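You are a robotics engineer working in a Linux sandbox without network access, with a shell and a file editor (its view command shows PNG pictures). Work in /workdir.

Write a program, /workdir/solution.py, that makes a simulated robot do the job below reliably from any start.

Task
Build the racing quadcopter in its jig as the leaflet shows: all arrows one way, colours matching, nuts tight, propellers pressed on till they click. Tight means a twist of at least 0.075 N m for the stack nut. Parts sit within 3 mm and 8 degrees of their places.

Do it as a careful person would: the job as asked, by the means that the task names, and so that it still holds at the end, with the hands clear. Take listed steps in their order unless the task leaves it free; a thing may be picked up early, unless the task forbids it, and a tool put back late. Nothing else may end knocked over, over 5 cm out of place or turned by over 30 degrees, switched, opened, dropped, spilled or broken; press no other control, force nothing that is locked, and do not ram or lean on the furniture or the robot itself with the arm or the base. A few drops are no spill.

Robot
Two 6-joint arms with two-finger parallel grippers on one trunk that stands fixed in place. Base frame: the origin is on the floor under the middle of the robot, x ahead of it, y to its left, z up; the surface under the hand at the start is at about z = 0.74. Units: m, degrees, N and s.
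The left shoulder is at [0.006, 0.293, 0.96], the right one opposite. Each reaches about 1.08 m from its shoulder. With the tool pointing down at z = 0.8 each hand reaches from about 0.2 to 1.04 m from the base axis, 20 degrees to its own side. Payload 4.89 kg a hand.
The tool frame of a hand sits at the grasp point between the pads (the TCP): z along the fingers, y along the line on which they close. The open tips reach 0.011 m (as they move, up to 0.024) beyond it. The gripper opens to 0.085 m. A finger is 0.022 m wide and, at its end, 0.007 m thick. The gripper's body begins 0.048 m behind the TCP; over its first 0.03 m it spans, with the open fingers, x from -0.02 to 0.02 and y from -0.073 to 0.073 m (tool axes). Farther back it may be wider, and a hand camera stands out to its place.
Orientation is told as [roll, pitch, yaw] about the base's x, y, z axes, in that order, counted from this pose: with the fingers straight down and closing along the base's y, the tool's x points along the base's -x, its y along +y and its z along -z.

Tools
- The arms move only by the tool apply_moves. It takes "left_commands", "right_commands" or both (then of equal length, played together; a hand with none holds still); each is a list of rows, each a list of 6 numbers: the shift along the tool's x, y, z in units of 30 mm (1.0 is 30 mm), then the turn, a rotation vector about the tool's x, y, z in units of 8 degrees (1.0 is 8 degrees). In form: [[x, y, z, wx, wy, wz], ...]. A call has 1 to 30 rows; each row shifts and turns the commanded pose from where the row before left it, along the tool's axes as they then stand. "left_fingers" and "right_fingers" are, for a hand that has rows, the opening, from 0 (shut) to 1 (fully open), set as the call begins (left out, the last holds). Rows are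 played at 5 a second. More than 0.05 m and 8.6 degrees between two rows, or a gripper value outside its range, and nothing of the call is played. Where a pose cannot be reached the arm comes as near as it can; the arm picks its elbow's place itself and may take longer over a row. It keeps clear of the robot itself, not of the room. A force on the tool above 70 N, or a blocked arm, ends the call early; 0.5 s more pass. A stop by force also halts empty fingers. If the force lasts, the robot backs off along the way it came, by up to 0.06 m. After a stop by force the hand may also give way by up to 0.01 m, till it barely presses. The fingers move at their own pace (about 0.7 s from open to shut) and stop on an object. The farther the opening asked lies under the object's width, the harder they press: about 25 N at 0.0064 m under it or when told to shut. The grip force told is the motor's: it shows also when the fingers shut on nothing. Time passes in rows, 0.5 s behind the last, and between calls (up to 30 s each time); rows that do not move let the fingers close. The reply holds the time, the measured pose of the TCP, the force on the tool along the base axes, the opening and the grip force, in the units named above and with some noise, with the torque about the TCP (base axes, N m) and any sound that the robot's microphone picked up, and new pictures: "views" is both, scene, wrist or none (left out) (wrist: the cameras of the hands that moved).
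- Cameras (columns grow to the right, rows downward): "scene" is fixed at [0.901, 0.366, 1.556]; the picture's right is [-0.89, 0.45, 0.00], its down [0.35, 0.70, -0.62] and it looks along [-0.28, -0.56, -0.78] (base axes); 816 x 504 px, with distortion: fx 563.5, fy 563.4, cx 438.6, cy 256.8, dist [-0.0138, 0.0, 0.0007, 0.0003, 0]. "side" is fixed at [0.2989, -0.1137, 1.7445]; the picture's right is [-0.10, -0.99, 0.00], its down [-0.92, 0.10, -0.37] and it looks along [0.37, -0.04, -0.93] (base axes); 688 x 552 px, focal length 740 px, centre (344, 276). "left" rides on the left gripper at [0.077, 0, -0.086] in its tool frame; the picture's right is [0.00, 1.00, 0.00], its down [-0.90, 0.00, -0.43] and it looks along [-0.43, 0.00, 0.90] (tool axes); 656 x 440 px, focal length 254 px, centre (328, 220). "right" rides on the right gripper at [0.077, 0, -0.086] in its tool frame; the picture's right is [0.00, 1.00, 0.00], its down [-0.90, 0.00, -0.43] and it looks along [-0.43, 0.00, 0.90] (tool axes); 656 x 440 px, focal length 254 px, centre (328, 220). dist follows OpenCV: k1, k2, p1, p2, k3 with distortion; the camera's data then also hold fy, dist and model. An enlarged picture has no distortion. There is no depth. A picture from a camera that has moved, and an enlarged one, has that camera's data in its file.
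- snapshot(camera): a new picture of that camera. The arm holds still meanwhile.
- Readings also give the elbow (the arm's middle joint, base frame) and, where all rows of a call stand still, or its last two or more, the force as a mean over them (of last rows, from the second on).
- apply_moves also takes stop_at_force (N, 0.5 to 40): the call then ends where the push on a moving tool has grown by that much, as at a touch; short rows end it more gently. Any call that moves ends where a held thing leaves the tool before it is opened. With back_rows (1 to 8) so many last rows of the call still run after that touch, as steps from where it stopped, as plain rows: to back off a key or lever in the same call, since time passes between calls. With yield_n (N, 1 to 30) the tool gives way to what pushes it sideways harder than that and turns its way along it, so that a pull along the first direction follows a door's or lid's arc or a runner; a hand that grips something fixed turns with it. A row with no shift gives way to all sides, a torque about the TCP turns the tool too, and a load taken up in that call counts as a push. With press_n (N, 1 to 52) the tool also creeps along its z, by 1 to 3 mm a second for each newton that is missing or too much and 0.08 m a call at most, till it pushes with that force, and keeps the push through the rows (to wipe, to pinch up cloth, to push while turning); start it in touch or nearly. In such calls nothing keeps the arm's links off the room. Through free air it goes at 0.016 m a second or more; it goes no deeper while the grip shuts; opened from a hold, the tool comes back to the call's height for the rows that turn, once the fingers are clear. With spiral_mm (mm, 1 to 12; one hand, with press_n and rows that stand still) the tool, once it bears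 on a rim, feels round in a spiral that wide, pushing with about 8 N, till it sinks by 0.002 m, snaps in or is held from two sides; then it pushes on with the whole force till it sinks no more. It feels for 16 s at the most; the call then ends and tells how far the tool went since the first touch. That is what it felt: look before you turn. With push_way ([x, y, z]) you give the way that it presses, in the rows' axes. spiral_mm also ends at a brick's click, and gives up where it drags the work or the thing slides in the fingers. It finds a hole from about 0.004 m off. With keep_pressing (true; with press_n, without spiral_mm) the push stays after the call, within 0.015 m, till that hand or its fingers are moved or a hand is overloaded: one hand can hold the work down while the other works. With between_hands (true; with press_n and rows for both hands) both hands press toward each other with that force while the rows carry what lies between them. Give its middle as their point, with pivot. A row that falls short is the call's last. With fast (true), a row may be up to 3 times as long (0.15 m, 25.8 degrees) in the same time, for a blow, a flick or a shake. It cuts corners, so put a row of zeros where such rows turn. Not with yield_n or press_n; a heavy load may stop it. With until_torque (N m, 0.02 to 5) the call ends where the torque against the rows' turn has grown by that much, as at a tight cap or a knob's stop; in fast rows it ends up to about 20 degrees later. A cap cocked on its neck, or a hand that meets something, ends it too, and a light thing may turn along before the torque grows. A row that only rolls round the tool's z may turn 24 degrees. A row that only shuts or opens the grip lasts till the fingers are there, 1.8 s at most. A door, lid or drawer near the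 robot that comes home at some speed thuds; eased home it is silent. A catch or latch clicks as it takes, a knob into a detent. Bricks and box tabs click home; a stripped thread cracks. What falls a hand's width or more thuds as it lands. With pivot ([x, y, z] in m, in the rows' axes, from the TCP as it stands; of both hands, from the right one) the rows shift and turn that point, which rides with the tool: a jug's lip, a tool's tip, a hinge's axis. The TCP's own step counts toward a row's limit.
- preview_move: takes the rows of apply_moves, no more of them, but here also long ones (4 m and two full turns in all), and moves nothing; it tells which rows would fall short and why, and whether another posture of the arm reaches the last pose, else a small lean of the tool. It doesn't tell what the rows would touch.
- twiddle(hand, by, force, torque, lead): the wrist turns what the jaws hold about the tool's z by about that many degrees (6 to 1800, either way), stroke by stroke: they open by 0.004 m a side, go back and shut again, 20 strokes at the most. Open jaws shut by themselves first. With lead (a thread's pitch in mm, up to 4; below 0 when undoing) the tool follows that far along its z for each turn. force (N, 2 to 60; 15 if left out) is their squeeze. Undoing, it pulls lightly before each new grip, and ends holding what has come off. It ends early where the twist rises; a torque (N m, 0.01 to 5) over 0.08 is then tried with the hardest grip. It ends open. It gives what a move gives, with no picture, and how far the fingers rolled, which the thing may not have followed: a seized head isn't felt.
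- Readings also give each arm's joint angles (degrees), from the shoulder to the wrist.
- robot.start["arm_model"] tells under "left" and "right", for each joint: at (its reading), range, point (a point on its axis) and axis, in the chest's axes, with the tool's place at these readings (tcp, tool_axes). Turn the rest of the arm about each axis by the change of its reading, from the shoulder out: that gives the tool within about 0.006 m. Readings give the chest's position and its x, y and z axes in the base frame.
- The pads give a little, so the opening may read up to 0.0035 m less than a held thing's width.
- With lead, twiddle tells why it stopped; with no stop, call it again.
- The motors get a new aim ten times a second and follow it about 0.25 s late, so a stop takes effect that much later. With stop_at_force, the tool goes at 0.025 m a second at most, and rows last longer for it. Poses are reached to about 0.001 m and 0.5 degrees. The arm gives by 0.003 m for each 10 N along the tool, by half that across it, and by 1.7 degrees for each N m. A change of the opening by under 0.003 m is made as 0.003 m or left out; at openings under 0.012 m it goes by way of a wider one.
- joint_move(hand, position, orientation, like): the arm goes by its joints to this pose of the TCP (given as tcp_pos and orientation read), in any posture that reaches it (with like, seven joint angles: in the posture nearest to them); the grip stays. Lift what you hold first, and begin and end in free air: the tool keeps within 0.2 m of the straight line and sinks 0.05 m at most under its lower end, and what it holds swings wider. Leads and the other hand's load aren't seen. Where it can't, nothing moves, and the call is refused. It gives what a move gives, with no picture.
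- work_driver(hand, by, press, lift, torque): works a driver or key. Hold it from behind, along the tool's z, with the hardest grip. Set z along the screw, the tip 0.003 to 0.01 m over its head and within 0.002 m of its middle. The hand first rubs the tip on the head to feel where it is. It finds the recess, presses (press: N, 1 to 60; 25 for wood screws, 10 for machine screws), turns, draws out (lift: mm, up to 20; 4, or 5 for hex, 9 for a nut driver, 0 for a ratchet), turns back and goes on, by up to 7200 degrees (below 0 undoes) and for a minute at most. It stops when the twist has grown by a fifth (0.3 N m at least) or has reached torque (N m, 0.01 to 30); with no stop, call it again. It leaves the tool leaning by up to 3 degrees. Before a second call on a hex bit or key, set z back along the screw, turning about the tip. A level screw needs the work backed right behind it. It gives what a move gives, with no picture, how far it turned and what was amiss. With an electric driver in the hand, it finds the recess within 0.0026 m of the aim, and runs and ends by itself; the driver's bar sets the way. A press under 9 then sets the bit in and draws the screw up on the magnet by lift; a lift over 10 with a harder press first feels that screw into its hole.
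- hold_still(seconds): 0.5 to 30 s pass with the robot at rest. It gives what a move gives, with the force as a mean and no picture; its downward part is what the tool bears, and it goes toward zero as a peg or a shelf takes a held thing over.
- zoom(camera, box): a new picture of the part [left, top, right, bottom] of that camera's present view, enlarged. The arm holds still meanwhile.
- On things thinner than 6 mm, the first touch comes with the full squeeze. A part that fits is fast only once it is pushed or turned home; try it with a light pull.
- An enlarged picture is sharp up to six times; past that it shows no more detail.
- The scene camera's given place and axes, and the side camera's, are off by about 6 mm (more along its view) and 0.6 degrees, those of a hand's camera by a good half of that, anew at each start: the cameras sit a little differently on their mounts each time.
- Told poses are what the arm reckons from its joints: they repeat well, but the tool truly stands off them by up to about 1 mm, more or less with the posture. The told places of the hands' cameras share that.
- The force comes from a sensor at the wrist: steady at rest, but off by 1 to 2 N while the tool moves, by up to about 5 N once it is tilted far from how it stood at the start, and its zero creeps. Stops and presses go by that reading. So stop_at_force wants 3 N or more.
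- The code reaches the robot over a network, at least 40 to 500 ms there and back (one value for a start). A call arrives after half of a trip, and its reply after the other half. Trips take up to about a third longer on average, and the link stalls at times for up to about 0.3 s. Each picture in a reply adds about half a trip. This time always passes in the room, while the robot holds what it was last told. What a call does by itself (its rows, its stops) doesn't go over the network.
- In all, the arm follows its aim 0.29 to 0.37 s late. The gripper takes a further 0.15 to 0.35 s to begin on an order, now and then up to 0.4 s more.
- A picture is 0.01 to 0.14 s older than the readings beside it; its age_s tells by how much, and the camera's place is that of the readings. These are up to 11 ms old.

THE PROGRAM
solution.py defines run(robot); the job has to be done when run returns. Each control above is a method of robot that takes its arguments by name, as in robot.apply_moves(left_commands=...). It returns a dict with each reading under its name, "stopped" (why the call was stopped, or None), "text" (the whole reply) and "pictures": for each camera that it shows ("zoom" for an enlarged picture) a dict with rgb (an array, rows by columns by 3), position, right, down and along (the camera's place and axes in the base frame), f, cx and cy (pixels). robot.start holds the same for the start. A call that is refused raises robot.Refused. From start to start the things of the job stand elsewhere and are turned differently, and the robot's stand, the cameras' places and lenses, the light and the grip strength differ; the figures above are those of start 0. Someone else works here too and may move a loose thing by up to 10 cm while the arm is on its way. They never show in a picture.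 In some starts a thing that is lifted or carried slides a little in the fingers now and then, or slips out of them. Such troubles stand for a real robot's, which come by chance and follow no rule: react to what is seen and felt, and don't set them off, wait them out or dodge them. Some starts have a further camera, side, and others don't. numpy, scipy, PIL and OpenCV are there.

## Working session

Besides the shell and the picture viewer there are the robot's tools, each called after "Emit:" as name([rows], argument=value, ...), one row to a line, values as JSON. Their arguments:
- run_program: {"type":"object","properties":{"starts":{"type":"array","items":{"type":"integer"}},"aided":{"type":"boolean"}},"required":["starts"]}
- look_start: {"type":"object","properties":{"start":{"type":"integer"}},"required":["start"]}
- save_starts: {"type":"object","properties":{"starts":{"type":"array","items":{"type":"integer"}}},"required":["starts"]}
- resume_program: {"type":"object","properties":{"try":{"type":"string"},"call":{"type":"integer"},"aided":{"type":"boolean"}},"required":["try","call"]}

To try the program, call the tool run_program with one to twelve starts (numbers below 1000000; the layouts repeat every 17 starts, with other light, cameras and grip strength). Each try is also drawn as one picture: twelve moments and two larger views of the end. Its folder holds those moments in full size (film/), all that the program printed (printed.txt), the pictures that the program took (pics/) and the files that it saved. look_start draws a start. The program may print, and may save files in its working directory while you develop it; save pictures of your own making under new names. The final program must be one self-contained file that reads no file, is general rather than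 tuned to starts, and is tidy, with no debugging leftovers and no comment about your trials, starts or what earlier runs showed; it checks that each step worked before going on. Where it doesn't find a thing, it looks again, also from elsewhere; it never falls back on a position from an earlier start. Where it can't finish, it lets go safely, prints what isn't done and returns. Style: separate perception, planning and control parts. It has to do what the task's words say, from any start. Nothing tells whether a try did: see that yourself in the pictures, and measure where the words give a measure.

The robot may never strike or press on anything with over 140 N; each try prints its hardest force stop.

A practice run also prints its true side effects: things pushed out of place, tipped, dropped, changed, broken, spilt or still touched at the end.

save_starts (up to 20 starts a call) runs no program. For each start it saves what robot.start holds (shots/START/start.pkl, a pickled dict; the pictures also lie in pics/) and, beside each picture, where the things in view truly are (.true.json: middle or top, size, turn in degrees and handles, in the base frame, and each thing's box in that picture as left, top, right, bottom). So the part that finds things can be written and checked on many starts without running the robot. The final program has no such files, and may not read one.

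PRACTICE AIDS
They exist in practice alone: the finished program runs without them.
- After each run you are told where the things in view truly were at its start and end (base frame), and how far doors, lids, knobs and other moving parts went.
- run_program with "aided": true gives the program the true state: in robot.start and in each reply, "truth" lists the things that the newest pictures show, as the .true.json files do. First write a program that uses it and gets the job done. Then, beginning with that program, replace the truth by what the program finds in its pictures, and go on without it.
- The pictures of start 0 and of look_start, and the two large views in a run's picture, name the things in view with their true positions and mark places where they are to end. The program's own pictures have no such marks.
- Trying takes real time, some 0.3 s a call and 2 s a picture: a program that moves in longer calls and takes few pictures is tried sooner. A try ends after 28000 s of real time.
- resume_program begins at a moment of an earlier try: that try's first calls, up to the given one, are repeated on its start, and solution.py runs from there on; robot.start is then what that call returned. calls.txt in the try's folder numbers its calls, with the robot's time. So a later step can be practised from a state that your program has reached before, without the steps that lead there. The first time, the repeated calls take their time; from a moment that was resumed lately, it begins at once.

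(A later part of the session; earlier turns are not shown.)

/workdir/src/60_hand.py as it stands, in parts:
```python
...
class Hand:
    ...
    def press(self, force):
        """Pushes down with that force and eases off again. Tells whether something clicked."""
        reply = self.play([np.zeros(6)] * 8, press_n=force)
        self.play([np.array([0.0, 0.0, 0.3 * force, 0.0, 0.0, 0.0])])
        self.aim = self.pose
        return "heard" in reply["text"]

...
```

```bash
cd /workdir && cat src/75_rescue.py src/55_plan_stray.py src/50_plan.py
```

```text
# ======================================================================================
# Control: bringing a stray part back onto the table, the right way up
# ======================================================================================

JIG_WATCH = 150.0


def lies_at(thing, place):
    """Whether a part lies in a pose, give or take what pictures from afar cannot tell."""
    kind, error = thing.kind, inverse(place) @ thing.frame
    if np.linalg.norm(apply(error, kind.centre) - kind.centre) > 2.2:
        return False
    if not kind.symmetry:
        return tilt_of(error) < 12.0
    return tilt_of(error) < 2.5 and abs(wrap(yaw_of(error) * 360.0 / kind.symmetry)) < 8.0


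class Rescuer:
    """Finds a part that has fallen, takes it up as it lies and stands it on the table."""

    def __init__(self, scout):
        self.scout, self.room = scout, scout.room
        self.earlier = None

    def remember(self):
        """Takes the pictures of the jig against which a fallen part will show."""
        self.earlier = self.scout.watch(self.scout.jig.middle, JIG_WATCH)

    def seek_on_jig(self, kind):
        middle = self.scout.jig.middle
        views = self.scout.watch(middle, JIG_WATCH)
        return locate(self.room, kind, views, self.earlier, middle, JIG_WATCH + 20.0)

    def seek_at(self, kind, point):
        half = min(kind.reach + 60.0, JIG_WATCH)
        return locate(self.room, kind, self.scout.watch(point, half), None, point, half)

    def sightings(self, kind, near, carefully):
        """Looks for a stray ever farther from where it was last. One that was let go carefully,
        and not over the jig, is first looked for right there."""
        from_jig = np.hypot(*(near - self.scout.jig.middle)[:2])
        if carefully and from_jig > JIG_WATCH:
            yield self.seek_at(kind, near)
        if from_jig < 350.0:
            yield self.seek_on_jig(kind)
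        tried = []
        for shift, count in ((None, 3), (0.0, 8), (70.0, 8)):
            self.room.map_strange(self.scout.look_around(near) if shift is None else self.scout.survey(shift))
            note("ODD", kind.name, np.round(self.room.odd_places(near)).tolist())
            for place in self.room.odd_places(near)[:count]:
                if sum(np.hypot(*(place - other)) < 30.0 for other in tried) < 2:
                    tried.append(place)
                    yield self.seek_at(kind, place)
            if shift is not None:
                yield self.seek_on_jig(kind)

    def recover(self, kind, near, carefully=False, place=None):
        """Makes a stray a loose part again. Should it lie in its place, it is returned instead."""
        spurned = []
        for _ in range(10):
            thing = next(filter(None, self.sightings(kind, near, carefully)), None)
            if thing is None:
                raise Trouble(f"a {kind.name} was not found")
            self.room.explain(thing)
            if place is not None and lies_at(thing, place):
                return thing
            if lies_at(thing, levelled(thing.frame, self.room.table)):
                self.room.things.append(Thing(kind, levelled(thing.frame, self.room.table)))
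                return None
            carefully = self.stand_up(thing, spurned)
            near = thing.middle
        raise Trouble(f"a fallen {kind.name} could not be stood up")

    def stand_up(self, thing, spurned):
        """Tries to move a stray to a free spot, as upright as can be. Tells whether it did not slip."""
        for hand in (self.scout.right, self.scout.left):
            pinch = plan_pinch(self.room, hand.arm, thing, spurned)
            setting = plan_setting(self.room, hand.arm, thing, pinch) if pinch else None
            if setting is not None:
                note("RESCUE", thing.kind.name, f"{hand.side} {f6(thing.frame @ pinch.frame)} {f6(setting)} {slant(setting @ inverse(pinch.frame)):.0f}")
                try:
                    if self.take_up(self.scout.use(hand), thing, pinch):
                        self.set_down(hand, setting, pinch.opening)
                    else:
                        spurned.append(thing.frame @ pinch.frame)
                except Slip:
                    return False
                return True
        raise Trouble(f"no way was found to take up a fallen {thing.kind.name}")

    def take_up(self, hand, thing, pinch):
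        """Closes the fingers on a stray and lifts it a little. Tells whether they hold it."""
        goal = thing.frame @ pinch.frame
        top = apply(thing.frame, thing.kind.surface[0])[:, 2].max()
        rise = max(top + 6.0 - apply(goal, hand_skin(round(pinch.opening)))[:, 2].min(), 12.0)
        above = drawn_back(goal, rise / math.hypot(goal[2, 0], goal[2, 2]))
        hand.travel(raised(above, 30.0), pinch.opening)
        hand.move(above, stride=15.0)
        hand.lower(goal, 4.0)
        if np.abs(step_of(inverse(goal) @ hand.pose)).max() < 3.0:
            hand.set_fingers(0.0)
            if -4.5 < hand.width - pinch.width < 3.5:
                hand.load = Load(thing, inverse(hand.pose) @ thing.frame, pinch.width)
                if not hand.lower(raised(hand.aim, 16.0), 10.0):
                    return True
                hand.load = None
                hand.lower(goal, 10.0)
            hand.set_fingers(pinch.opening)
        hand.move(above, raised(above, 30.0), stride=15.0)
        return False

    def set_down(self, hand, setting, opening):
        thing = hand.load.thing
        hand.travel(raised(setting, 12.0 + 0.25 * thing.kind.reach))
        hand.lower(raised(setting, -6.0), 4.0)
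        thing.frame, hand.load = hand.pose @ hand.load.frame, None
        hand.set_fingers(opening)
        hand.move(hand.aim @ pose(z=45.0), stride=15.0)
        hand.move(raised(hand.aim, 60.0))

    def put_back(self, hand):
        """Puts the part in the hand down on a free spot."""
        thing, frame, width = hand.load
        hand.move(raised(hand.aim, 40.0), stride=10.0)
        thing.frame = hand.pose @ frame
        pinch = Pinch(inverse(frame), width, width + GRASP_GAP)
        setting = plan_setting(self.room, hand.arm, thing, pinch)
        if setting is None:
            raise Trouble(f"no free spot was found for a {thing.kind.name}")
        self.set_down(hand, setting, pinch.opening)
# ======================================================================================
# Planning: taking up a stray part, one that lies anyhow, and standing it on the table
# ======================================================================================

STEEPEST_PINCH = 62.0
SETTING_LEANS = np.array([leaning(lean) for lean in range(-76, 77, 4)])
SETTING_ROLLS = (0, 30, -30, 155, -155, 70, -70, 110, -110)
# How far the finger tips pass the middle of a hold, and the pads stand aside: each with how poor it is.
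PINCH_DEPTHS = ((8.0, 0.0), (5.0, 0.15), (3.0, 0.45), (1.0, 1.3))
PINCH_ASIDES = ((0.0, 0.0), (4.5, 0.2), (-4.5, 0.2), (7.5, 0.5), (-7.5, 0.5))

# The hand's pose in a stray's axes, the width between the pads, and how wide they open before.
Pinch = namedtuple("Pinch", "frame width opening")


def slant(frames):
    """How far a part in these poses is from standing upright."""
    return np.degrees(np.arccos(np.clip(frames[..., 2, 2], -1, 1)))


def lowest(points):
    """How low points in a hand's axes come, for each of the hand's leans."""
    return (SETTING_LEANS[:, 2, :3] @ points.T).min(1)


def pinch_options(thing):
    """The pinches of a stray that come from above, each with how poor it is, the best first."""
    options = []
    for hold in thing.kind.holds:
        hand_low = lowest(hand_skin(round(hold.width))) - 1.5
        off_middle = 0.02 * np.hypot(*(hold.frame[:2, 3] - [thing.kind.grip.x, 0.0]))
        for lean in range(-180, 180, 10):
            turned = hold.frame @ leaning(lean)
            tilt, roll = tilt_of(thing.frame @ turned), abs((thing.frame @ turned)[2, 1])
            if tilt > STEEPEST_PINCH:
                continue
            part_low = lowest(apply(inverse(turned), thing.kind.surface[0][:500]))
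            left = slant(SETTING_LEANS @ inverse(turned))
            for (beyond, shallow), (aside, askew) in itertools.product(PINCH_DEPTHS, PINCH_ASIDES):
                offset = [aside, 0.0, tip_depth(hold.width) - beyond]
                least = left[SETTING_LEANS[:, 2, :3] @ offset + hand_low > part_low].min(initial=999.0)
                options.append((max(least - 8.0, 0.0) / 14.0 + (tilt / 50.0) ** 2 + roll + off_middle
                                + shallow + askew, hold, turned @ pose(*offset)))
    return sorted((option for option in options if option[0] < 30.0), key=lambda option: option[0])


def drawn_back(hand, distance):
    """A hand's pose drawn back along its pads, as steeply upward as that can be."""
    return hand @ pose(*distance * unit(hand[2, :3] * [1.0, 0.0, 1.0]))


def plan_pinch(room, arm, thing, spurned):
    """The best way to take a stray, or None. It keeps away from the spurned poses of the hand."""
    def passes_part(hands, opening):
        return all(thing.kind.shape(apply(inverse(thing.frame) @ hand, hand_skin(round(opening)))).min()
                   > 0.8 for hand in hands)

    best, least = None, np.inf
    for cost, hold, frame in pinch_options(thing):
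        if cost > least:
            break
        way = [drawn_back(thing.frame @ frame, distance) for distance in (0.0, 12.0, 28.0)]
        if any(np.abs(step_of(inverse(other) @ way[0])).max() < 12.0 for other in spurned) \
                or apply(way[0], hand_skin(round(hold.width)))[:, 2].min() < room.table + 0.8 \
                or not passes_part(way[:1], hold.width + 4.0):
            continue
        for gap, narrow in ((16.0, 0.0), (10.0, 0.3), (6.0, 0.9)):
            opening = hold.width + gap
            if cost + narrow < least and passes_part(way, opening):
                room_there = spacing(room, arm, way[0], opening)
                total = cost + narrow + math.log(6.0 / max(room_there, 1e-9))
                if room_there and total < least and all(spacing(room, arm, hand, opening)
                                                        for hand in way[1:]):
                    best, least = Pinch(frame, hold.width, opening), total
    return best


def plan_setting(room, arm, thing, pinch):
    """The hand's pose in which a pinched stray meets a free part of the table, as upright as can be."""
    held = inverse(pinch.frame)
    points = apply(held, thing.kind.surface[0])
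    middle = (points.min(0) + points.max(0)) / 2
    lifts, left = -lowest(points), slant(SETTING_LEANS @ held)
    possible = np.flatnonzero(lifts + lowest(hand_skin(round(pinch.width))) > 1.0)
    for margin in (45.0, 20.0):
        patch_of_table = spiral(150) * (np.linalg.norm(points - middle, axis=1).max() + margin)
        places = (place for place in open_places(room, arm, thing.middle)
                  if room.headroom(patch_of_table + [*place, room.table], 9.0) > -0.5)
        places = list(itertools.islice(places, 0, 100, 10))
        for index in possible[np.argsort(left[possible])]:
            turned = pose(*-apply(SETTING_LEANS[index], middle)[:2]) @ SETTING_LEANS[index]
            for (x, y), roll in itertools.product(places, SETTING_ROLLS):
                hand = pose(x, y, room.table + lifts[index], arm.heading(pose(x, y)) + roll) @ turned
                if spacing(room, arm, hand, pinch.opening) >= 4.0:
                    return hand
    return None
# ======================================================================================
# Planning: the leaflet's steps, and where a hand looks, grasps and travels
# ======================================================================================

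GRASP_GAP, RELEASE_GAP = 8.0, 6.0       # how much wider than a part the fingers open
WALL_GAP = 20.0
TRAVEL_MARGIN, TRAVEL_HEIGHT = 9.0, 36.0
FREE_VIEW = 9.0                         # the angle from the fingers' way that they hide least
# Ways to take a part that lies awkwardly: how poor each is, the hand's lean, and its offset.
GRASP_VARIANTS = sorted((abs(lean) / 20.0 + np.abs(offset) @ [0.08, 0.3, 0.2], lean, offset)
                        for lean in (0, 10, -10, 20, -20, 30, -30, 40, -40)
                        for offset in ((0, 0, 0), (6, 0, 0), (-6, 0, 0), (0, 2.5, 1.5), (0, -2.5, 1.5),
                                       (0, 0, 3)))

# A part's place, in the axes of the thing that carries it (an index into the seats, or None for
# the jig). Its underside has to come down from the height entry to get there.
Seat = namedtuple("Seat", "kind carrier frame entry")
# The hand's pose in a part's axes, and the turn about the upright at which the part is put down.
Grasp = namedtuple("Grasp", "frame turn")
# The arm that moves a loose part, its hand's pose in the part's axes, and the part's new pose.
Shift = namedtuple("Shift", "arm frame spot")


def leaflet_seats():
    """Every part's seat, in the order of the leaflet's steps."""
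    def on_screws(kind, x, y, z, yaw=0.0):
        return Seat(kind, 0, pose(x, y, z, yaw), SCREW_TOP - z)

    arms = [("red", 45), ("blue", -45), ("red", -135), ("blue", 135)]
    crosswise = [SCREWS[index] for index in (0, 2, 1, 3)]
    return [Seat(BOTTOM_PLATE, None, pose(z=JIG_BED), 6.0),
            *(on_screws(MOTOR_ARM[colour], 0, 0, 2.9, yaw) for colour, yaw in arms),
            on_screws(SPEED_CONTROLLER, 0, 0, 8.2),
            *(on_screws(SLEEVE, x, y, 16.5) for x, y in SCREWS),
            on_screws(FLIGHT_CONTROLLER, 0, 0, 28.7),
            on_screws(TOP_PLATE, 0, 0, 30.8),
            *(on_screws(NUT, x, y, 46.1) for x, y in crosswise),
            *(Seat(PROPELLER[colour], 1 + index, pose(MOTOR_AT, 0, MOTOR_TOP + 1.2, 90),
                   SHAFT_TOP - MOTOR_TOP - 1.2) for index, (colour, _) in enumerate(arms))]


def finished_model(seats, jig):
    """All parts as they will stand when the job is done."""
    things = []
    for seat in seats:
        carrier = jig if seat.carrier is None else things[seat.carrier]
        things.append(Thing(seat.kind, carrier.frame @ seat.frame, fixed=True))
    return things


def body_points(arm, frame, opening):
    return np.concatenate([apply(frame, hand_skin(round(opening))), arm.links(frame)])


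def spacing(room, arm, frame, opening, without=None):
    """How well the hand fits in at this pose: the room to its sides (mm), or zero."""
    if not arm.reaches(frame, 12.0):
        return 0.0
    points = body_points(arm, frame, opening)
    if room.wall_gap(points) < WALL_GAP:
        return 0.0
    return next((margin for margin in (6.0, 4.0, 2.5, 1.2)
                 if room.headroom(points, margin, without) > 0.3), 0.0)


def route(room, arm, start, goal, points):
    """Poses from start to goal that lift the points, given in the hand's axes, over what is between."""
    frames = [start, *arm.path(start, goal, 30.0)]
    lowest = []
    for frame in frames:
        body = np.concatenate([apply(frame, points), arm.links(frame)])
        lowest.append(frame[2, 3] + max(TRAVEL_MARGIN - room.headroom(body, TRAVEL_MARGIN),
                                        room.table + TRAVEL_HEIGHT - body[:, 2].min()))
    return [raised(frame, max(0.0, max(lowest[max(index - 1, 0):index + 2]) - frame[2, 3]))
            for index, frame in enumerate(frames)]


def eye_pose(eye, target, yaw):
    """The hand's pose with its camera at eye and the target in the free part of its picture."""
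    ahead, _, down = apply(inverse(pose(*eye, yaw)), target)
    lean = FREE_VIEW - math.degrees(math.atan2(ahead, -down))
    return pose(*eye, yaw) @ leaning(lean) @ pose(*-CAMERA[:3, 3])


def is_open(room, arm, frame):
    """Whether the arm reaches this pose and has plenty of room there."""
    points = body_points(arm, frame, FULL_OPENING)
    return arm.reaches(frame, 12.0) and room.wall_gap(points) > 2 * WALL_GAP \
        and room.headroom(points, 24.0) > 24.0


def viewpoint(room, arm, target, offset):
    """A pose with the camera looking at the target from as near to the offset as there is room for."""
    eye = np.add(target, offset)
    home = np.array([520.0, 0.6 * arm.base[1], room.table + 450.0])
    frames = (eye_pose(eye + share * (home - eye), target, 0.0) for share in np.linspace(0, 1, 21))
    return next((frame for frame in frames if is_open(room, arm, frame)), eye_pose(home, target, 0.0))


def grasp_frame(grip, turn, lean=0.0, offset=(0.0, 0.0, 0.0)):
    height = max(grip.height, 11.0 * abs(math.sin(math.radians(lean))) + 1.0)
    return pose(grip.x, 0.0, height, turn) @ pose(*offset) @ leaning(lean) \
        @ pose(z=tip_depth(grip.width))


def plan_fitting(room, arm, thing, spot, place):
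    """The best upright grasp with which a part can be taken from a spot and fitted, or None."""
    grip, symmetry = thing.kind.grip, thing.kind.symmetry
    takes, puts = {}, {}
    for turn in grip.turns:
        take, put = spot @ grasp_frame(grip, turn), place @ grasp_frame(grip, turn)
        view_distance = apart(put @ CAMERA, place)
        if view_distance < 135.0:
            takes[turn] = (spacing(room, arm, take, grip.width + GRASP_GAP, thing), arm.roll(take))
            puts[turn] = (spacing(room, arm, put, grip.width + RELEASE_GAP, thing), arm.roll(put),
                          view_distance)
    options = [(math.log(takes[a][0] * puts[b][0]) - puts[b][2] / 150.0
                - (abs(takes[a][1] - puts[b][1]) + abs(puts[b][1])) / 600.0, a, b)
               for a in takes for b in puts
               if takes[a][0] and puts[b][0] and (not symmetry or (a - b) % symmetry == 0)]
    if not options:
        return None
    _, a, b = max(options)
    return Grasp(grasp_frame(grip, a), b - a)


def open_places(room, arm, near):
    """Places on the bare table within the arm's easy reach, the nearest to a point first."""
    clear = cv2.erode((room.seen & ~room.strange).astype(np.uint8), disc(45)) & room.among_things()
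    places = room.places[::6, ::6][clear[::6, ::6] > 0]
    for x, y in sorted(places, key=lambda place: np.hypot(*(place - near[:2]))):
        upright = pose(x, y, room.table + 30.0)
        if arm.spare(upright) > 30.0 and room.wall_gap(arm.links(upright)) > 2 * WALL_GAP:
            yield x, y


def free_spots(room, arm, thing):
    """Poses on the table at which a part would have room all round."""
    for x, y in open_places(room, arm, thing.middle):
        for turn in (0, 45, -45, 90, -90) if thing.kind.symmetry else (0,):
            spot = pose(x, y, room.table, yaw_of(thing.frame) + turn) @ pose(-thing.kind.grip.x)
            if room.headroom(apply(spot, thing.kind.surface[0][:300]), 22.0, thing) > -0.5:
                yield spot


def any_grasps(room, arms, thing):
    """The ways in which a part can be taken at all, the best first: each an arm and a hand's pose."""
    grip = thing.kind.grip
    grasps = []
    for cost, lean, offset in GRASP_VARIANTS:
        if grasps and cost - math.log(6.0) > min(grasp[0] for grasp in grasps) + 0.3:
            break
        for arm in arms:
            for turn in grip.turns:
                frame = grasp_frame(grip, turn, lean, offset)
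                room_there = spacing(room, arm, thing.frame @ frame, grip.width + GRASP_GAP, thing)
                if room_there:
                    grasps.append((cost + (arm is not arms[0]) * 0.6 - math.log(room_there)
                                   + abs(arm.roll(thing.frame @ frame)) / 400.0, arm, frame))
    return [grasp[1:] for grasp in sorted(grasps, key=lambda grasp: grasp[0])]


def plan_shift(room, fitter, thing, grasps, place):
    """How to move a part, by one of the grasps, to a spot from which the fitter can fit it."""
    for spot in free_spots(room, fitter, thing) if grasps else ():
        if plan_fitting(room, fitter, thing, spot, place):
            for arm, frame in grasps[:6]:
                if spacing(room, arm, spot @ frame, thing.kind.grip.width + GRASP_GAP, thing) >= 4.0:
                    return Shift(arm, frame, spot)
    return None
```

```bash
cd /workdir && cat src/45_room.py src/47_stray.py
```

```text
# ======================================================================================
# Perception: the room, with its tall things, its walls and what lies on the table
# ======================================================================================

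def tall_points(first, second, table):
    """Points on things well above the table, from two pictures taken side by side."""
    lens = np.array([[first.f, 0, first.centre[0]], [0, first.f, first.centre[1]], [0, 0, 1]])
    between = inverse(first.frame) @ second.frame
    greys = [cv2.cvtColor(view.rgb, cv2.COLOR_RGB2GRAY) for view in (first, second)]
    greys[1] = cv2.warpPerspective(greys[1], lens @ between[:3, :3] @ np.linalg.inv(lens),
                                   greys[1].shape[::-1], borderMode=cv2.BORDER_REPLICATE)
    span = 80
    matcher = cv2.StereoSGBM_create(0, span, 5, 200, 1600, 1, 31, 15, 300, 1)
    padded = [np.pad(grey, ((0, 0), (span, 0)), "edge") for grey in greys]
    shift = matcher.compute(*padded)[:, span:] / 16.0
    light = np.log(cv2.GaussianBlur(greys[0].astype(np.float32), (0, 0), 1.0) + 20.0)
    rows, columns = np.nonzero((np.abs(np.gradient(light, axis=1)) > 0.035) & (shift > 8.0))
    depth = first.f * between[0, 3] / shift[rows, columns]
    flat = (np.stack([columns, rows], 1) - first.centre) / first.f
    points = apply(first.frame, np.column_stack([flat * depth[:, None], depth]))
    return points[(points[:, 2] > table + 40.0) & (depth < 750.0) & first.shows(points)
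                  & second.shows(points)]


def table_edges(view, table):
    """The long lines at which the bare table steps into shade: each an outward normal and offset."""
    light = np.log(view.blurred(0.7).mean(-1) + 10.0)
    slope = np.dstack(np.gradient(light)[::-1])
    sharp = cv2.Canny(*(np.int16(1000 * slope[..., axis]) for axis in (0, 1)), 35, 60,
                      L2gradient=True) > 0
    pixels, darker = np.argwhere(sharp)[:, ::-1], -unit(slope[sharp])
    inside = np.clip(np.round(pixels - 6 * darker), 0, PICTURE_SIZE - 1).astype(int)
    eye = view.frame[:2, 3]
    points = view.on_level(pixels, table)
    outward = (darker * (pixels - view.project([*eye, table]))).sum(1) > 0
    sharp[sharp] = keep = bare_table(view)[inside[:, 1], inside[:, 0]] & outward \
        & view.shows(points) & (np.linalg.norm(points[:, :2] - eye, axis=1) < 1200.0)
    lines = cv2.HoughLines(sharp.astype(np.uint8), 1.5, math.radians(0.25), 80)
    edges = []
    for rho, theta in [] if lines is None else lines[:30, 0]:
        across = np.array([math.cos(theta), math.sin(theta)])
        chosen = points[keep & (np.abs(pixels @ across - rho) < 1.5) & (np.abs(darker @ across) > 0.9), :2]
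        if len(chosen) > 80:
            along, normal = np.linalg.svd(chosen - chosen.mean(0), full_matrices=False)[2]
            normal = normal * np.sign((chosen.mean(0) - eye) @ normal)
            if 10.0 * len(np.unique(chosen @ along // 10.0)) > 300.0:
                edges.append((normal, float(chosen.mean(0) @ normal)))
    return edges


def disc(radius):
    size = 2 * round(radius / Room.CELL) + 1
    return cv2.getStructuringElement(cv2.MORPH_ELLIPSE, (size, size))


def large_patches(mask, area):
    _, labels, sizes, _ = cv2.connectedComponentsWithStats(mask.astype(np.uint8))
    return (labels > 0) & (sizes[labels, cv2.CC_STAT_AREA] * Room.CELL ** 2 > area)


class Room:
    """The known things, the walls, and a map of how high everything else stands."""

    CELL = 3.0
    CORNER, SHAPE = np.array([0.0, -1200.0]), (500, 700)
    STRANGE_HEIGHT = 40.0       # what is allowed for things that are no parts and not tall

    def __init__(self, table):
        self.table = table
        self.things, self.walls, self.lain = [], [], []
        self.tall = np.zeros(self.SHAPE, np.float32)
        self.seen, self.strange, self.clutter = np.zeros((3, *self.SHAPE), bool)
        self.places = self.CORNER + self.CELL * np.dstack(np.indices(self.SHAPE))
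        self._reliefs, self._heights = {}, {}

    def cells(self, points):
        index = np.round((points[..., :2] - self.CORNER) / self.CELL).astype(int)
        index = np.clip(index, 0, np.array(self.SHAPE) - 1)
        return index[..., 0], index[..., 1]

    def set_relief(self, side, views):
        """Takes in the walls that a hand's pictures show, and the tall things in the first two."""
        points = tall_points(*views[:2], self.table)
        relief = np.zeros(self.SHAPE, np.float32)
        np.maximum.at(relief, self.cells(points), points[:, 2] - self.table)
        relief *= large_patches(cv2.dilate(relief, disc(6)) > 0, 5000.0)
        points = points[relief[self.cells(points)] > 0]
        relief = cv2.dilate(cv2.morphologyEx(relief, cv2.MORPH_CLOSE, disc(30)), disc(9))
        edges = [edge for view in views for edge in table_edges(view, self.table)]
        walls = [(normal, offset) for normal, offset in edges if offset > 0
                 and np.sum(points[:, :2] @ normal > offset + 20.0) <= 0.02 * len(points)]
        self._reliefs[side] = relief, walls
        self.tall = np.max([relief for relief, _ in self._reliefs.values()], axis=0)
        self.walls = [wall for _, walls in self._reliefs.values() for wall in walls]
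        self._heights = {}

    def update(self, views):
        """Takes in what lies on the table as these pictures show it."""
        found = [thing for view in views for thing in search(view, PARTS, self.table, bare_table(view))
                 if thing.merit > SURE_MERIT or not self.clutter[self.cells(thing.middle)]]
        self.things = [thing for thing in self.things if thing.fixed
                       or not any(view.shows(thing.extent(4.0)).all() for view in views)]
        for thing in sorted(found, key=lambda thing: -thing.merit):
            if not any(old.covers(thing.middle) or thing.covers(old.middle) for old in self.things):
                self.things.append(thing)
                self.lain.append(thing.middle)
        self.map_strange(views)

    def map_strange(self, views):
        """Marks where the pictures show neither the bare table nor a known thing."""
        points = np.dstack([self.places, np.full(self.SHAPE, self.table)])
        shown, explained = np.zeros((2, *self.SHAPE), bool)
        for view in views:
            pixels = view.project(points)
            inside = ((pixels > 0) & (pixels < PICTURE_SIZE - 1)).all(-1)
            inside[inside] = view.shows(points[inside])
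            columns, rows = np.round(pixels[inside]).astype(int).T
            explained[inside] |= (bare_table(view) | silhouettes(view, self.things, 4.0))[rows, columns]
            shown |= inside
        self.strange[shown] = large_patches(shown & ~explained, 50.0)[shown]
        self.seen |= shown
        self._heights = {}

    def loose(self, kind):
        """The loose parts of a kind, the surest first."""
        return sorted((thing for thing in self.things if thing.kind is kind and not thing.fixed),
                      key=lambda thing: -thing.merit)

    def cover(self, thing, margin):
        """Which cells lie under a thing that lies anyhow, or within margin of that."""
        mask = np.zeros(self.SHAPE, np.uint8)
        mask[self.cells(apply(thing.frame, thing.kind.surface[0]))] = 1
        return cv2.dilate(mask, disc(margin)) > 0

    def dismiss(self, thing):
        """Counts what was taken for a part as something foreign, to be left alone."""
        self.things.remove(thing)
        self.strange |= self.cover(thing, 3.0)
        self.clutter |= self.cover(thing, 6.0)
        self._heights = {}

    def explain(self, thing):
        """Clears the strange patches that a part accounts for."""
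        self.strange &= self.clutter | ~self.cover(thing, 24.0)
        self._heights = {}

    def odd_places(self, near):
        """The middles of the strange patches that were not there at first, the nearest first."""
        _, _, sizes, middles = cv2.connectedComponentsWithStats(np.uint8(self.strange & ~self.clutter))
        places = self.CORNER + self.CELL * middles[1:][sizes[1:, cv2.CC_STAT_AREA] > 5, ::-1]
        return sorted((place for place in places if self.wall_gap(place[None]) > 0.0),
                      key=lambda place: np.hypot(*(place - near[:2])))

    def blinds(self, without=None):
        """The boxes of the fixed things, which hide what lies behind them."""
        return [blind for thing in self.things if thing.fixed and thing is not without
                for blind in blinds_of(thing.kind, thing.frame)]

    def among_things(self):
        """Which cells lie between places where things were seen, and so are surely on the table."""
        mask = np.zeros(self.SHAPE, np.uint8)
        rows, columns = self.cells(np.array(self.lain))
        return cv2.fillConvexPoly(mask, cv2.convexHull(np.int32(np.stack([columns, rows], 1))), 1)

    def together_with(self, things):
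        """The room as it would be with these things in it as well."""
        room = copy.copy(self)
        room.things = self.things + things
        return room

    def heights(self, margin):
        if margin not in self._heights:
            heights = np.maximum(self.tall, self.strange * np.float32(self.STRANGE_HEIGHT))
            self._heights[margin] = cv2.dilate(heights, disc(margin))
        return self._heights[margin]

    def headroom(self, points, margin, without=None):
        """How far the points stay above everything that is within margin to their sides."""
        least = (points[:, 2] - self.table - self.heights(margin)[self.cells(points)]).min()
        low = points[points[:, 2] < self.table + 90.0 + least]
        for thing in self.things:
            if thing is not without:
                near = low[np.hypot(*(low[:, :2] - thing.frame[:2, 3]).T) < 150.0 + margin]
                local = apply(inverse(thing.frame), near)
                for solid in thing.kind.solids if len(local) else ():
                    over = local[beside(solid, local) < margin, 2]
                    least = min(least, over.min(initial=np.inf) - solid.top)
        return float(least)

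    def wall_gap(self, points):
        return min((offset - (points[:, :2] @ normal).max() for normal, offset in self.walls),
                   default=np.inf)
# ======================================================================================
# Perception: locating a stray part, one that has fallen and lies anyhow
# ======================================================================================

STRAY_REACHES = (4.0, 2.8, 2.0, 1.4, 1.0, 0.7, 0.6)


def off_table(view):
    """For each pixel: -1 on the lit table, 1 on other things, and between in what may be shade."""
    bare = bare_table(view)
    light = np.log(view.blurred(1.4).mean(-1) + 6.0)
    usual = light
    for margin in (9.0, 0.1, 0.1):
        weight = (bare & (light > usual - margin)) + 1e-4
        usual = cv2.blur(light * weight, (121, 121)) / cv2.blur(weight, (121, 121))
    return np.where(bare, np.interp(light - usual, (-0.35, -0.12), (0.0, -1.0)), 1.0)


def changes(view, earlier, level):
    """For each pixel: 1 where it differs from an earlier picture, 0 in new shade, else below 0."""
    pixels = np.dstack(np.meshgrid(*(np.arange(size) for size in view.rgb.shape[1::-1])))
    places = earlier.project(view.on_level(pixels, level)).astype(np.float32)
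    before = np.log(cv2.remap(earlier.blurred(0.7), places, None, cv2.INTER_LINEAR,
                              borderMode=cv2.BORDER_REPLICATE) + 10.0)
    now = np.log(view.blurred(0.7) + 10.0)
    now -= np.median(now - before, axis=(0, 1))
    square = np.ones((3, 3))
    change = cv2.blur(now - np.clip(now, cv2.erode(before, square), cv2.dilate(before, square)), (3, 3))
    light, tint = change.mean(-1), change[..., [0, 2]] - change[..., [1]]
    shade = np.clip(tint @ SHADOW_TINT / (SHADOW_TINT @ SHADOW_TINT), 0.0, np.maximum(-light, 0.0))
    painted = np.linalg.norm(tint - shade[..., None] * SHADOW_TINT, axis=-1)
    return np.maximum(np.interp(painted - 0.2 * np.maximum(-light, 0.0), (0.05, 0.16), (-0.7, 1.0)),
                      np.interp(light, (-1.0, -0.5, -0.15, -0.08, 0.08, 0.16), (0.6, 0, -0.1, -0.7, -0.7, 1)))


def roofs(view, things):
    """For each pixel, the height below which the things hide what lies there."""
    slices = [(thing.frame[2, 3] + z, apply(thing.frame, [(*corner, z) for corner in rim_of(solid)]))
              for thing in things for solid in thing.kind.body
              for z in np.linspace(solid.foot, solid.top, 4)]
    heights = np.zeros(view.rgb.shape[:2], np.float32)
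    for height, corners in sorted(slices, key=lambda piece: piece[0]):
        if apply(inverse(view.frame), corners)[:, 2].min() > 10.0:
            cv2.fillConvexPoly(heights, np.round(view.project(corners)).astype(np.int32), height)
    return heights


class Evidence:
    """How much the pixels of some pictures speak for a stray; earlier ones show the place without."""

    def __init__(self, room, views, earlier):
        self.room, self.layers = room, []
        self.floor = np.full(room.SHAPE, room.table)
        for jig in (thing for thing in room.things if thing.kind is JIG):
            local = apply(inverse(jig.frame), np.dstack([room.places, self.floor]))
            self.floor += np.max([solid.top * (beside(solid, local) < -3.0) for solid in JIG.solids], axis=0)
        for index, view in enumerate(views):
            pixels = np.dstack(np.meshgrid(*(np.arange(size) for size in view.rgb.shape[1::-1])))
            ground = view.on_level(pixels, room.table)
            votes = off_table(view)
            if earlier:
                changed = changes(view, earlier[index], room.table + 20.0)
                votes = np.where(votes < 1.0, np.minimum(votes, changed), changed)
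                known = silhouettes(view, [thing for thing in room.things if not thing.fixed], 1.0)
            else:
                known = silhouettes(view, room.things, 1.0) | room.clutter[room.cells(ground)]
            votes = np.where(known, np.minimum(votes, 0.0), votes) * view.shows(ground)
            self.layers.append((view, votes.astype(np.float32), roofs(view, room.things)))

    def votes(self, points):
        """For each picture, its camera's place and its votes at these points."""
        for view, votes, roof in self.layers:
            pixels = np.clip(view.project(points) + 0.5, 0, PICTURE_SIZE - 1).astype(np.int32)
            at = pixels[..., 1], pixels[..., 0]
            yield view.frame[:3, 3], votes[at] * (points[..., 2] > roof[at] - 2.0)

    def likely_places(self, middle, half):
        """The places near a point at which most pictures show something new."""
        across = np.arange(-half, half, 3.0)
        places = np.stack(np.meshgrid(middle[0] + across, middle[1] + across,
                                      self.room.table + np.arange(3.0, 110.0, 3.0)), -1).reshape(-1, 3)
        return places[sum(votes for _, votes in self.votes(places)) > 1.5]

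    def sunk(self, points):
        """How far points lie within the table or the jig, up to 3 mm."""
        return np.clip(self.floor[self.room.cells(points)] - 1.5 - points[..., 2], 0.0, 3.0)

    def score(self, kind, frames, count):
        """For each pose, the area of the part's picture that the pixels bear out (square mm)."""
        points, normals, area = kind.surface
        turns = frames[:, :3, :3].transpose(0, 2, 1)
        points, normals = points[:count] @ turns + frames[:, None, :3, 3], normals[:count] @ turns
        total = -self.sunk(points)
        for eye, votes in self.votes(points):
            facing = normals @ unit(eye - points.mean(1))[..., None]
            total += votes * np.maximum(facing[..., 0], 0.0) / len(self.layers)
        return area * total.mean(1)

    def fill(self, kind, frame):
        """How far the pixels bear out the exact silhouette of a part's body; about one at best."""
        total = 0.0
        for view, votes, roof in self.layers:
            mask = np.zeros(votes.shape, np.uint8)
            for solid in kind.body:
                corners = apply(frame, [(*corner, z) for corner in rim_of(solid) for z in solid[-2:]])
                cv2.fillConvexPoly(mask, cv2.convexHull(np.int32(8 * view.project(corners))), 1, shift=3)
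            centre = apply(frame, kind.centre)
            total += votes[(mask > 0) & (roof < centre[2] + 4.0)].sum() / view.density(centre) ** 2
        return 4.0 * (total / len(self.layers) / kind.surface[2] - self.sunk(apply(frame, kind.surface[0])).mean())


def turned_about(frames, centre, turns, shifts):
    """The poses, each turned about a point in its own axes and shifted."""
    result = frames.copy()
    result[:, :3, :3] = frames[:, :3, :3] @ turns.as_matrix()
    result[:, :3, 3] += (frames[:, :3, :3] - result[:, :3, :3]) @ centre + shifts
    return result


def distinct(kind, frames, count):
    """The first so many of the poses that are not much the same as one before them."""
    points = kind.surface[0]
    axes = np.sqrt(3.0) * np.diag(points.std(0))
    ends = axes @ frames[:, :3, :3].transpose(0, 2, 1)
    spans = np.einsum("nki,nkj->nij", ends, ends).reshape(-1, 9) / axes.max()
    marks = np.hstack([frames[:, :3, :3] @ points.mean(0) + frames[:, :3, 3], spans])
    chosen, free = [], np.ones(len(frames), bool)
    while free.any() and len(chosen) < count:
        chosen.append(free.argmax())
        free &= np.linalg.norm(marks - marks[chosen[-1]], axis=1) > 2.0 + 0.2 * axes.max()
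    return frames[chosen]


def rough_poses(evidence, kind, places):
    """The poses in which a part best fills what is new in the pictures, the best first."""
    chance, count = np.random.default_rng(0), 30000
    frames = turned_about(np.tile(pose(*-kind.centre), (count, 1, 1)), kind.centre,
                          Rotation.from_quat(chance.normal(size=(count, 4))), chance.choice(places, count))
    scores = evidence.score(kind, frames, 50)
    for kept, points, shift, turn in ((300, 70, 3.5, 12.0), (70, 200, 1.8, 7.0), (24, 600, 0.8, 3.5)):
        frames = distinct(kind, frames[np.argsort(-scores)[:3000]], kept)
        scores = evidence.score(kind, frames, points)
        for _ in range(60):
            size = chance.uniform(0.1, 1.0, (len(frames), 3))
            turns = Rotation.from_rotvec(chance.normal(0, turn * size), degrees=True)
            tried = turned_about(frames, kind.centre, turns, chance.normal(0, shift * size))
            gained = evidence.score(kind, tried, points)
            frames[gained > scores], scores = tried[gained > scores], np.maximum(gained, scores)
    good = np.argsort(-scores)[:np.sum(scores > 0.6 * scores.max())]
    return distinct(kind, frames[good], 5 if kind.symmetry else 2)


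def turned_over(kind, frame):
    return frame @ pose(*kind.centre) @ nudge([0, 0, 0, 180, 0, 0]) @ pose(*-kind.centre)


def lookalikes(kind, frame):
    """The turns of a part about its centre that would leave its silhouette much the same."""
    if kind.symmetry:
        turns = [pose(yaw=yaw) @ nudge([0, 0, 0, roll, 0, 0])
                 for yaw in range(0, kind.symmetry, 90) for roll in (0, 180)]
    else:
        turns = [np.eye(4), *(pose(yaw=137.5 * index) @ leaning(math.degrees(math.acos(height)))
                              for index, height in enumerate(np.linspace(0.95, -1.0, 24)))]
    return [frame @ pose(*kind.centre) @ turn @ pose(*-kind.centre) for turn in turns]


def locate(room, kind, views, earlier, middle, half):
    """A part of this kind that is new within half of a point, or None."""
    evidence = Evidence(room, views, earlier)
    places = evidence.likely_places(middle, half)
    starts = [other for frame in (rough_poses(evidence, kind, places) if len(places) > 8 else ())
              for other in lookalikes(kind, frame)]
    if not starts:
        return None
    spread = np.array([3, 3, 3, 8, 8, 8] if kind.symmetry else [1.5, 1.5, 1.5, 20, 20, 0])
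    chance, about, blinds, ranked = np.random.default_rng(0), pose(*kind.centre), room.blinds(), []
    for attempt in range(5):
        for index in np.argsort(-evidence.score(kind, np.array(starts), 600))[:24 if kind.symmetry else 40]:
            fit = refine(views, kind.all_round, starts[index], spread, STRAY_REACHES, blinds, about, 0.7)
            edges = fit.support / len(kind.all_round.edges.points) / len(views)
            ranked.append((edges + evidence.fill(kind, fit.frame), fit))
        ranked.sort(key=lambda entry: -entry[0])
        best = ranked[0][1]
        if attempt and best.share > 0.86:
            break
        starts = lookalikes(kind, best.frame) + [
            fit.frame @ about @ nudge(chance.normal(0.0, 0.8 * spread)) @ inverse(about)
            for _, fit in ranked[:4] for _ in range(3)]
    filled = 4.0 * evidence.score(kind, best.frame[None], 900)[0] / kind.surface[2]
    note("LOCATE", kind.name, f"{f6(best.frame)} tilt {tilt_of(best.frame):.0f} filled {filled:.2f}", best)
    if best.share < 0.72 or filled < 0.1:
        return None
    same_both_ways = kind is SLEEVE and tilt_of(best.frame) > 90.0
    return Thing(kind, turned_over(kind, best.frame) if same_both_ways else best.frame)


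def is_upright(view, kind, frame):
    """Whether a part seen at frame shows its top rather than its underside."""
    top, underside = (refine([view], kind.all_round, other, [1, 1, 0.1, 0, 0, 1], FINE_REACHES)
                      for other in (frame, turned_over(kind, frame)))
    note("UPRIGHT", kind.name, f"{top.support} {underside.support}")
    return top.support >= underside.support
```

```bash
cd /workdir && cat dev/trace.py dev/tr.sh; grep -h "heard" runs/022_*/trace.txt | sed 's/.*heard/heard/' | cut -c1-60 | sort | uniq -c | sort -rn | head -20; ls runs | tail -20
```

```text
import pickle as _pk, time as _tm, os as _os
_TF=open('trace.txt','w')
def _tr(*a): print(*a,file=_TF,flush=True)
_LOG=[]; _call=Link.call; _H={}; _hi=Hand.__init__
def _hinit(self,link,side,room): _hi(self,link,side,room); _H[side]=self
Hand.__init__=_hinit
_X=0; _N=[0]
def _traced(self,name,**a):
    r=_call(self,name,**a); _N[0]+=1
    h='left' if ('left_commands' in a or a.get('camera')=='left' or a.get('hand')=='left') else 'right'
    if name in('zoom','snapshot'):
        p=list(r['pictures'].values())[0]
        _LOG.append(dict(n=_N[0],side=h,pic={k:v for k,v in p.items() if k!='rgb'},png=cv2.imencode('.png',p['rgb'])[1],width=_H[h].width,correction=_H[h].correction.copy(),table_tint=_H[h].table_tint,read={k:v for k,v in self.readings.items() if k not in('pictures','arm_model','text')}))
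        _tr(f'  #{_N[0]} pic{len(_LOG)-1} {h} f={p["f"]}')
    else:
        H=_H[h]; P=H.pose
        std=('time','left_','right_','chest','left joints','right joints')
        extra=[l for l in r['text'].splitlines() if not l.startswith(std)]
        o={k:v for k,v in a.items() if not k.endswith('commands')}
        _tr(f'  #{_N[0]} t={r.get("time")} {name[:5]} {h[0]} {len(a.get(h+"_commands",[]))} {({k:(round(v,3) if isinstance(v,float) else v) for k,v in o.items()}) or ""} p={np.round(P[:3,3],1).tolist()} o={H.reading("orientation")} F={H.reading("contact_force")} w={H.width:.1f} g={H.reading("grasp_force")}',*([x[:110] for x in extra]))
    return r
Link.call=_traced
def _save(): _pk.dump(_LOG,open('log.pkl','wb'))
def f6(F): return np.round([*F[:3,3],yaw_of(F),*step_of(F@pose(yaw=-yaw_of(F)))[3:5]],2).tolist()
def note(tag,name,F=None,fit=None):
    _tr(tag,name,f6(F) if isinstance(F,np.ndarray) and F.shape==(4,4) else F,*([f'share {fit.share:.2f} sup {fit.support}'] if fit else []))
_run=run
def run(robot):
    t0=_tm.time()
    try: _run(robot)
    finally: _save(); _tr('real',round(_tm.time()-t0))
#!/bin/bash
# tr.sh RUN_START FROM TO : compact trace between call numbers
awk -v a=$2 -v b=$3 '/^  #/{n=substr($1,2)+0} n>=a&&n<=b' /workdir/runs/$1/trace.txt | sed -e "s/'right_fingers'/rf/;s/'left_fingers'/lf/;s/'stop_at_force'/saf/;s/ apply / /;s/stopped in row \([0-9]*\) ([a-z]* hand): the force on the tool changed.*/TOUCH\1/;s/, /,/g;s/\(share [0-9.]*\) \[.*/\1/;s/ g=[0-9.]*//" | cut -c1-${4:-170}
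      3 heard: thud
      1 heard: thud, thud, thud, thud
      1 heard: thud, thud
019_start11
019_start2
019_start3
019_start7
020_start13
020_start14
020_start15
020_start16
020_start2
020_start7
021_start11
021_start2
021_start3
021_start7
022_start1
022_start11
022_start13
022_start14
022_start15
022_start3
```

```bash
cd /workdir && grep -h "heard" runs/02[01]_*/trace.txt | sed 's/.*heard/heard/' | cut -c1-60 | sort | uniq -c | sort -rn | head; sed -i 's/return "heard" in reply\["text"\]/return "snap" in reply["text"]/' src/60_hand.py; python3 dev/build.py dev/trace.py
```

```text
     11 heard: snap
built 2428 lines
```

Emit:
run_program(starts=[2,7,13,0])

```text
start 2: the program ran to its end; ended at 1593 s after 640 calls; force stops 0; side effects: none; picture: runs/023_start2/film.png
truly, at the start (base frame, m): bottom plate middle [0.847, -0.11, 0.766], turned -101.0 degrees; motor arm middle [0.569, -0.057, 0.755], turned -103.0 degrees; spacer sleeve middle [0.807, -0.011, 0.746], turned -11.0 degrees; motor arm middle [0.685, 0.094, 0.755], turned 35.0 degrees; spacer sleeve middle [0.53, 0.052, 0.746], turned -74.0 degrees; motor arm middle [1.009, 0.049, 0.755], turned 136.0 degrees; spacer sleeve middle [0.486, -0.018, 0.746], turned -140.0 degrees; motor arm middle [0.841, 0.114, 0.755], turned 89.0 degrees; spacer sleeve middle [0.736, -0.062, 0.746], turned 164.0 degrees; speed controller middle [0.81, -0.236, 0.744], turned -122.0 degrees; flight controller middle [0.777, -0.335, 0.746], turned -75.0 degrees; top plate middle [0.629, -0.314, 0.747], turned 17.0 degrees; push-on propeller middle [0.796, -0.476, 0.746], turned -176.0 degrees; stack nut middle [0.381, -0.303, 0.746], turned 122.0 degrees; push-on propeller middle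 [0.471, -0.296, 0.746], turned -130.0 degrees; stack nut middle [0.579, -0.458, 0.746], turned 176.0 degrees
truly, at the end (base frame, m): bottom plate middle [0.664, -0.184, 0.788], turned -103.0 degrees; motor arm middle [0.699, -0.235, 0.78], turned -57.0 degrees; spacer sleeve middle [0.641, -0.196, 0.784], turned -27.0 degrees; motor arm middle [0.611, -0.216, 0.78], turned -147.0 degrees; spacer sleeve middle [0.689, -0.167, 0.784], turned -103.0 degrees; motor arm middle [0.633, -0.127, 0.78], turned 119.0 degrees; spacer sleeve middle [0.65, -0.158, 0.784], turned -152.0 degrees; motor arm middle [0.718, -0.147, 0.78], turned 33.0 degrees; spacer sleeve middle [0.68, -0.205, 0.784], turned 152.0 degrees; speed controller middle [0.665, -0.181, 0.774], turned -103.0 degrees; flight controller middle [0.665, -0.182, 0.796], turned -103.0 degrees; top plate middle [0.665, -0.182, 0.799], turned -103.0 degrees; push-on propeller middle [0.61, -0.086, 0.795], turned -61.0 degrees; stack nut middle [0.641, -0.197, 0.814], turned 139.0 degrees; push-on propeller middle [0.572, -0.241, 0.795], turned -148.0 degrees; stack nut middle [0.65, -0.158, 0.814], turned -150.0 degrees

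start 7: the program ran to its end; ended at 1563 s after 628 calls; force stops 0; side effects: none; picture: runs/023_start7/film.png
truly, at the start (base frame, m): bottom plate middle [0.878, -0.094, 0.766], turned -99.0 degrees; motor arm middle [0.6, 0.07, 0.755], turned 83.0 degrees; spacer sleeve middle [0.489, -0.202, 0.746], turned -167.0 degrees; motor arm middle [0.792, 0.035, 0.755], turned 75.0 degrees; spacer sleeve middle [0.548, -0.173, 0.746], turned -29.0 degrees; motor arm middle [0.701, 0.159, 0.755], turned -7.0 degrees; spacer sleeve middle [0.51, -0.093, 0.746], turned 59.0 degrees; motor arm middle [0.966, 0.027, 0.755], turned 173.0 degrees; spacer sleeve middle [0.846, -0.272, 0.746], turned -8.0 degrees; speed controller middle [0.746, -0.078, 0.744], turned 164.0 degrees; flight controller middle [0.815, -0.375, 0.746], turned -138.0 degrees; top plate middle [0.806, -0.467, 0.747], turned -179.0 degrees; push-on propeller middle [0.545, -0.634, 0.746], turned 37.0 degrees; stack nut middle [0.722, -0.377, 0.746], turned 146.0 degrees; push-on propeller middle [0.528, -0.415, 0.746], turned 72.0 degrees; stack nut middle [0.622, -0.125, 0.746], turned 48.0 degrees
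truly, at the end (base frame, m): bottom plate middle [0.714, -0.234, 0.788], turned -101.0 degrees; motor arm middle [0.748, -0.286, 0.78], turned -60.0 degrees; spacer sleeve middle [0.7, -0.208, 0.784], turned -163.0 degrees; motor arm middle [0.662, -0.266, 0.78], turned -146.0 degrees; spacer sleeve middle [0.692, -0.247, 0.784], turned -41.0 degrees; motor arm middle [0.681, -0.178, 0.78], turned 121.0 degrees; spacer sleeve middle [0.739, -0.216, 0.784], turned 49.0 degrees; motor arm middle [0.768, -0.196, 0.78], turned 33.0 degrees; spacer sleeve middle [0.731, -0.255, 0.784], turned -4.0 degrees; speed controller middle [0.715, -0.231, 0.774], turned -102.0 degrees; flight controller middle [0.715, -0.231, 0.796], turned -101.0 degrees; top plate middle [0.715, -0.231, 0.799], turned -101.0 degrees; push-on propeller middle [0.657, -0.138, 0.795], turned 122.0 degrees; stack nut middle [0.699, -0.208, 0.814], turned 172.0 degrees; push-on propeller middle [0.624, -0.292, 0.795], turned 34.0 degrees; stack nut middle [0.73, -0.255, 0.814], turned 59.0 degrees

start 13: the program ran to its end; ended at 1079 s after 538 calls; force stops 0; side effects: none; picture: runs/023_start13/film.png
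truly, at the start (base frame, m): bottom plate middle [0.849, -0.108, 0.766], turned -98.0 degrees; motor arm middle [0.702, 0.132, 0.755], turned 73.0 degrees; spacer sleeve middle [0.615, 0.2, 0.746], turned 47.0 degrees; motor arm middle [0.476, -0.078, 0.755], turned -53.0 degrees; spacer sleeve middle [0.696, -0.036, 0.746], turned -107.0 degrees; motor arm middle [0.833, 0.07, 0.755], turned 101.0 degrees; spacer sleeve middle [0.619, 0.031, 0.746], turned 35.0 degrees; motor arm middle [0.482, 0.072, 0.755], turned -32.0 degrees; spacer sleeve middle [0.773, -0.036, 0.746], turned -154.0 degrees; speed controller middle [0.825, -0.222, 0.744], turned -89.0 degrees; flight controller middle [0.771, -0.387, 0.746], turned -80.0 degrees; top plate middle [0.377, -0.35, 0.747], turned -40.0 degrees; push-on propeller middle [0.455, -0.241, 0.746], turned 176.0 degrees; stack nut middle [0.777, -0.497, 0.746], turned 72.0 degrees; push-on propeller middle [0.584, -0.332, 0.746], turned 90.0 degrees; stack nut middle [0.489, -0.402, 0.746], turned 7.0 degrees
truly, at the end (base frame, m): bottom plate middle [0.664, -0.184, 0.788], turned -102.0 degrees; motor arm middle [0.698, -0.235, 0.78], turned -58.0 degrees; spacer sleeve middle [0.615, 0.2, 0.746], turned 47.0 degrees; motor arm middle [0.61, -0.215, 0.78], turned -148.0 degrees; spacer sleeve middle [0.68, -0.205, 0.784], turned -120.0 degrees; motor arm middle [0.631, -0.128, 0.78], turned 122.0 degrees; spacer sleeve middle [0.649, -0.158, 0.784], turned 45.0 degrees; motor arm middle [0.718, -0.147, 0.78], turned 32.0 degrees; spacer sleeve middle [0.64, -0.196, 0.784], turned -167.0 degrees; speed controller middle [0.664, -0.181, 0.774], turned -103.0 degrees; flight controller middle [0.771, -0.387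, 0.746], turned -80.0 degrees; top plate middle [0.377, -0.35, 0.747], turned -40.0 degrees; push-on propeller middle [0.455, -0.241, 0.746], turned 176.0 degrees; stack nut middle [0.777, -0.497, 0.746], turned 72.0 degrees; push-on propeller middle [0.584, -0.332, 0.746], turned 90.0 degrees; stack nut middle [0.489, -0.402, 0.746], turned 7.0 degrees
Stopped, because a spacer sleeve was not found. Not fitted: spacer sleeve, spacer sleeve, flight controller, top plate, stack nut, stack nut, stack nut, stack nut, red propeller, blue propeller, red propeller, blue propeller.

start 0: the program ran to its end; ended at 1659 s after 672 calls; force stops 0; side effects: none; picture: runs/023_start0/film.png
truly, at the start (base frame, m): bottom plate middle [0.818, -0.085, 0.766], turned -101.0 degrees; motor arm middle [0.456, -0.094, 0.755], turned 73.0 degrees; spacer sleeve middle [0.622, 0.19, 0.746], turned -41.0 degrees; motor arm middle [0.688, 0.129, 0.755], turned -86.0 degrees; spacer sleeve middle [0.783, -0.298, 0.746], turned 159.0 degrees; motor arm middle [0.815, 0.016, 0.755], turned 11.0 degrees; spacer sleeve middle [0.721, -0.066, 0.746], turned -89.0 degrees; motor arm middle [0.613, -0.024, 0.755], turned -8.0 degrees; spacer sleeve middle [0.803, 0.102, 0.746], turned -28.0 degrees; speed controller middle [0.745, -0.362, 0.744], turned -91.0 degrees; flight controller middle [0.788, -0.449, 0.746], turned -178.0 degrees; top plate middle [0.493, -0.365, 0.747], turned 21.0 degrees; push-on propeller middle [0.617, -0.438, 0.746], turned 162.0 degrees; stack nut middle [0.688, -0.591, 0.746], turned -9.0 degrees; push-on propeller middle [0.532, -0.556, 0.746], turned 167.0 degrees; stack nut middle [0.543, -0.186, 0.746], turned -10.0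 degrees
truly, at the end (base frame, m): bottom plate middle [0.664, -0.184, 0.788], turned -103.0 degrees; motor arm middle [0.697, -0.236, 0.78], turned -59.0 degrees; spacer sleeve middle [0.65, -0.158, 0.784], turned -69.0 degrees; motor arm middle [0.719, -0.148, 0.78], turned 33.0 degrees; spacer sleeve middle [0.641, -0.196, 0.784], turned 160.0 degrees; motor arm middle [0.632, -0.128, 0.78], turned 122.0 degrees; spacer sleeve middle [0.68, -0.206, 0.784], turned -101.0 degrees; motor arm middle [0.611, -0.216, 0.78], turned -147.0 degrees; spacer sleeve middle [0.689, -0.167, 0.784], turned -41.0 degrees; speed controller middle [0.665, -0.182, 0.774], turned -103.0 degrees; flight controller middle [0.665, -0.182, 0.796], turned -103.0 degrees; top plate middle [0.665, -0.182, 0.799], turned -103.0 degrees; push-on propeller middle [0.721, -0.276, 0.795], turned 121.0 degrees; stack nut middle [0.689, -0.167, 0.814], turned 26.0 degrees; push-on propeller middle [0.758, -0.123, 0.795], turned -147.0 degrees; stack nut middle [0.68, -0.206, 0.814], turned 16.0 degrees
```

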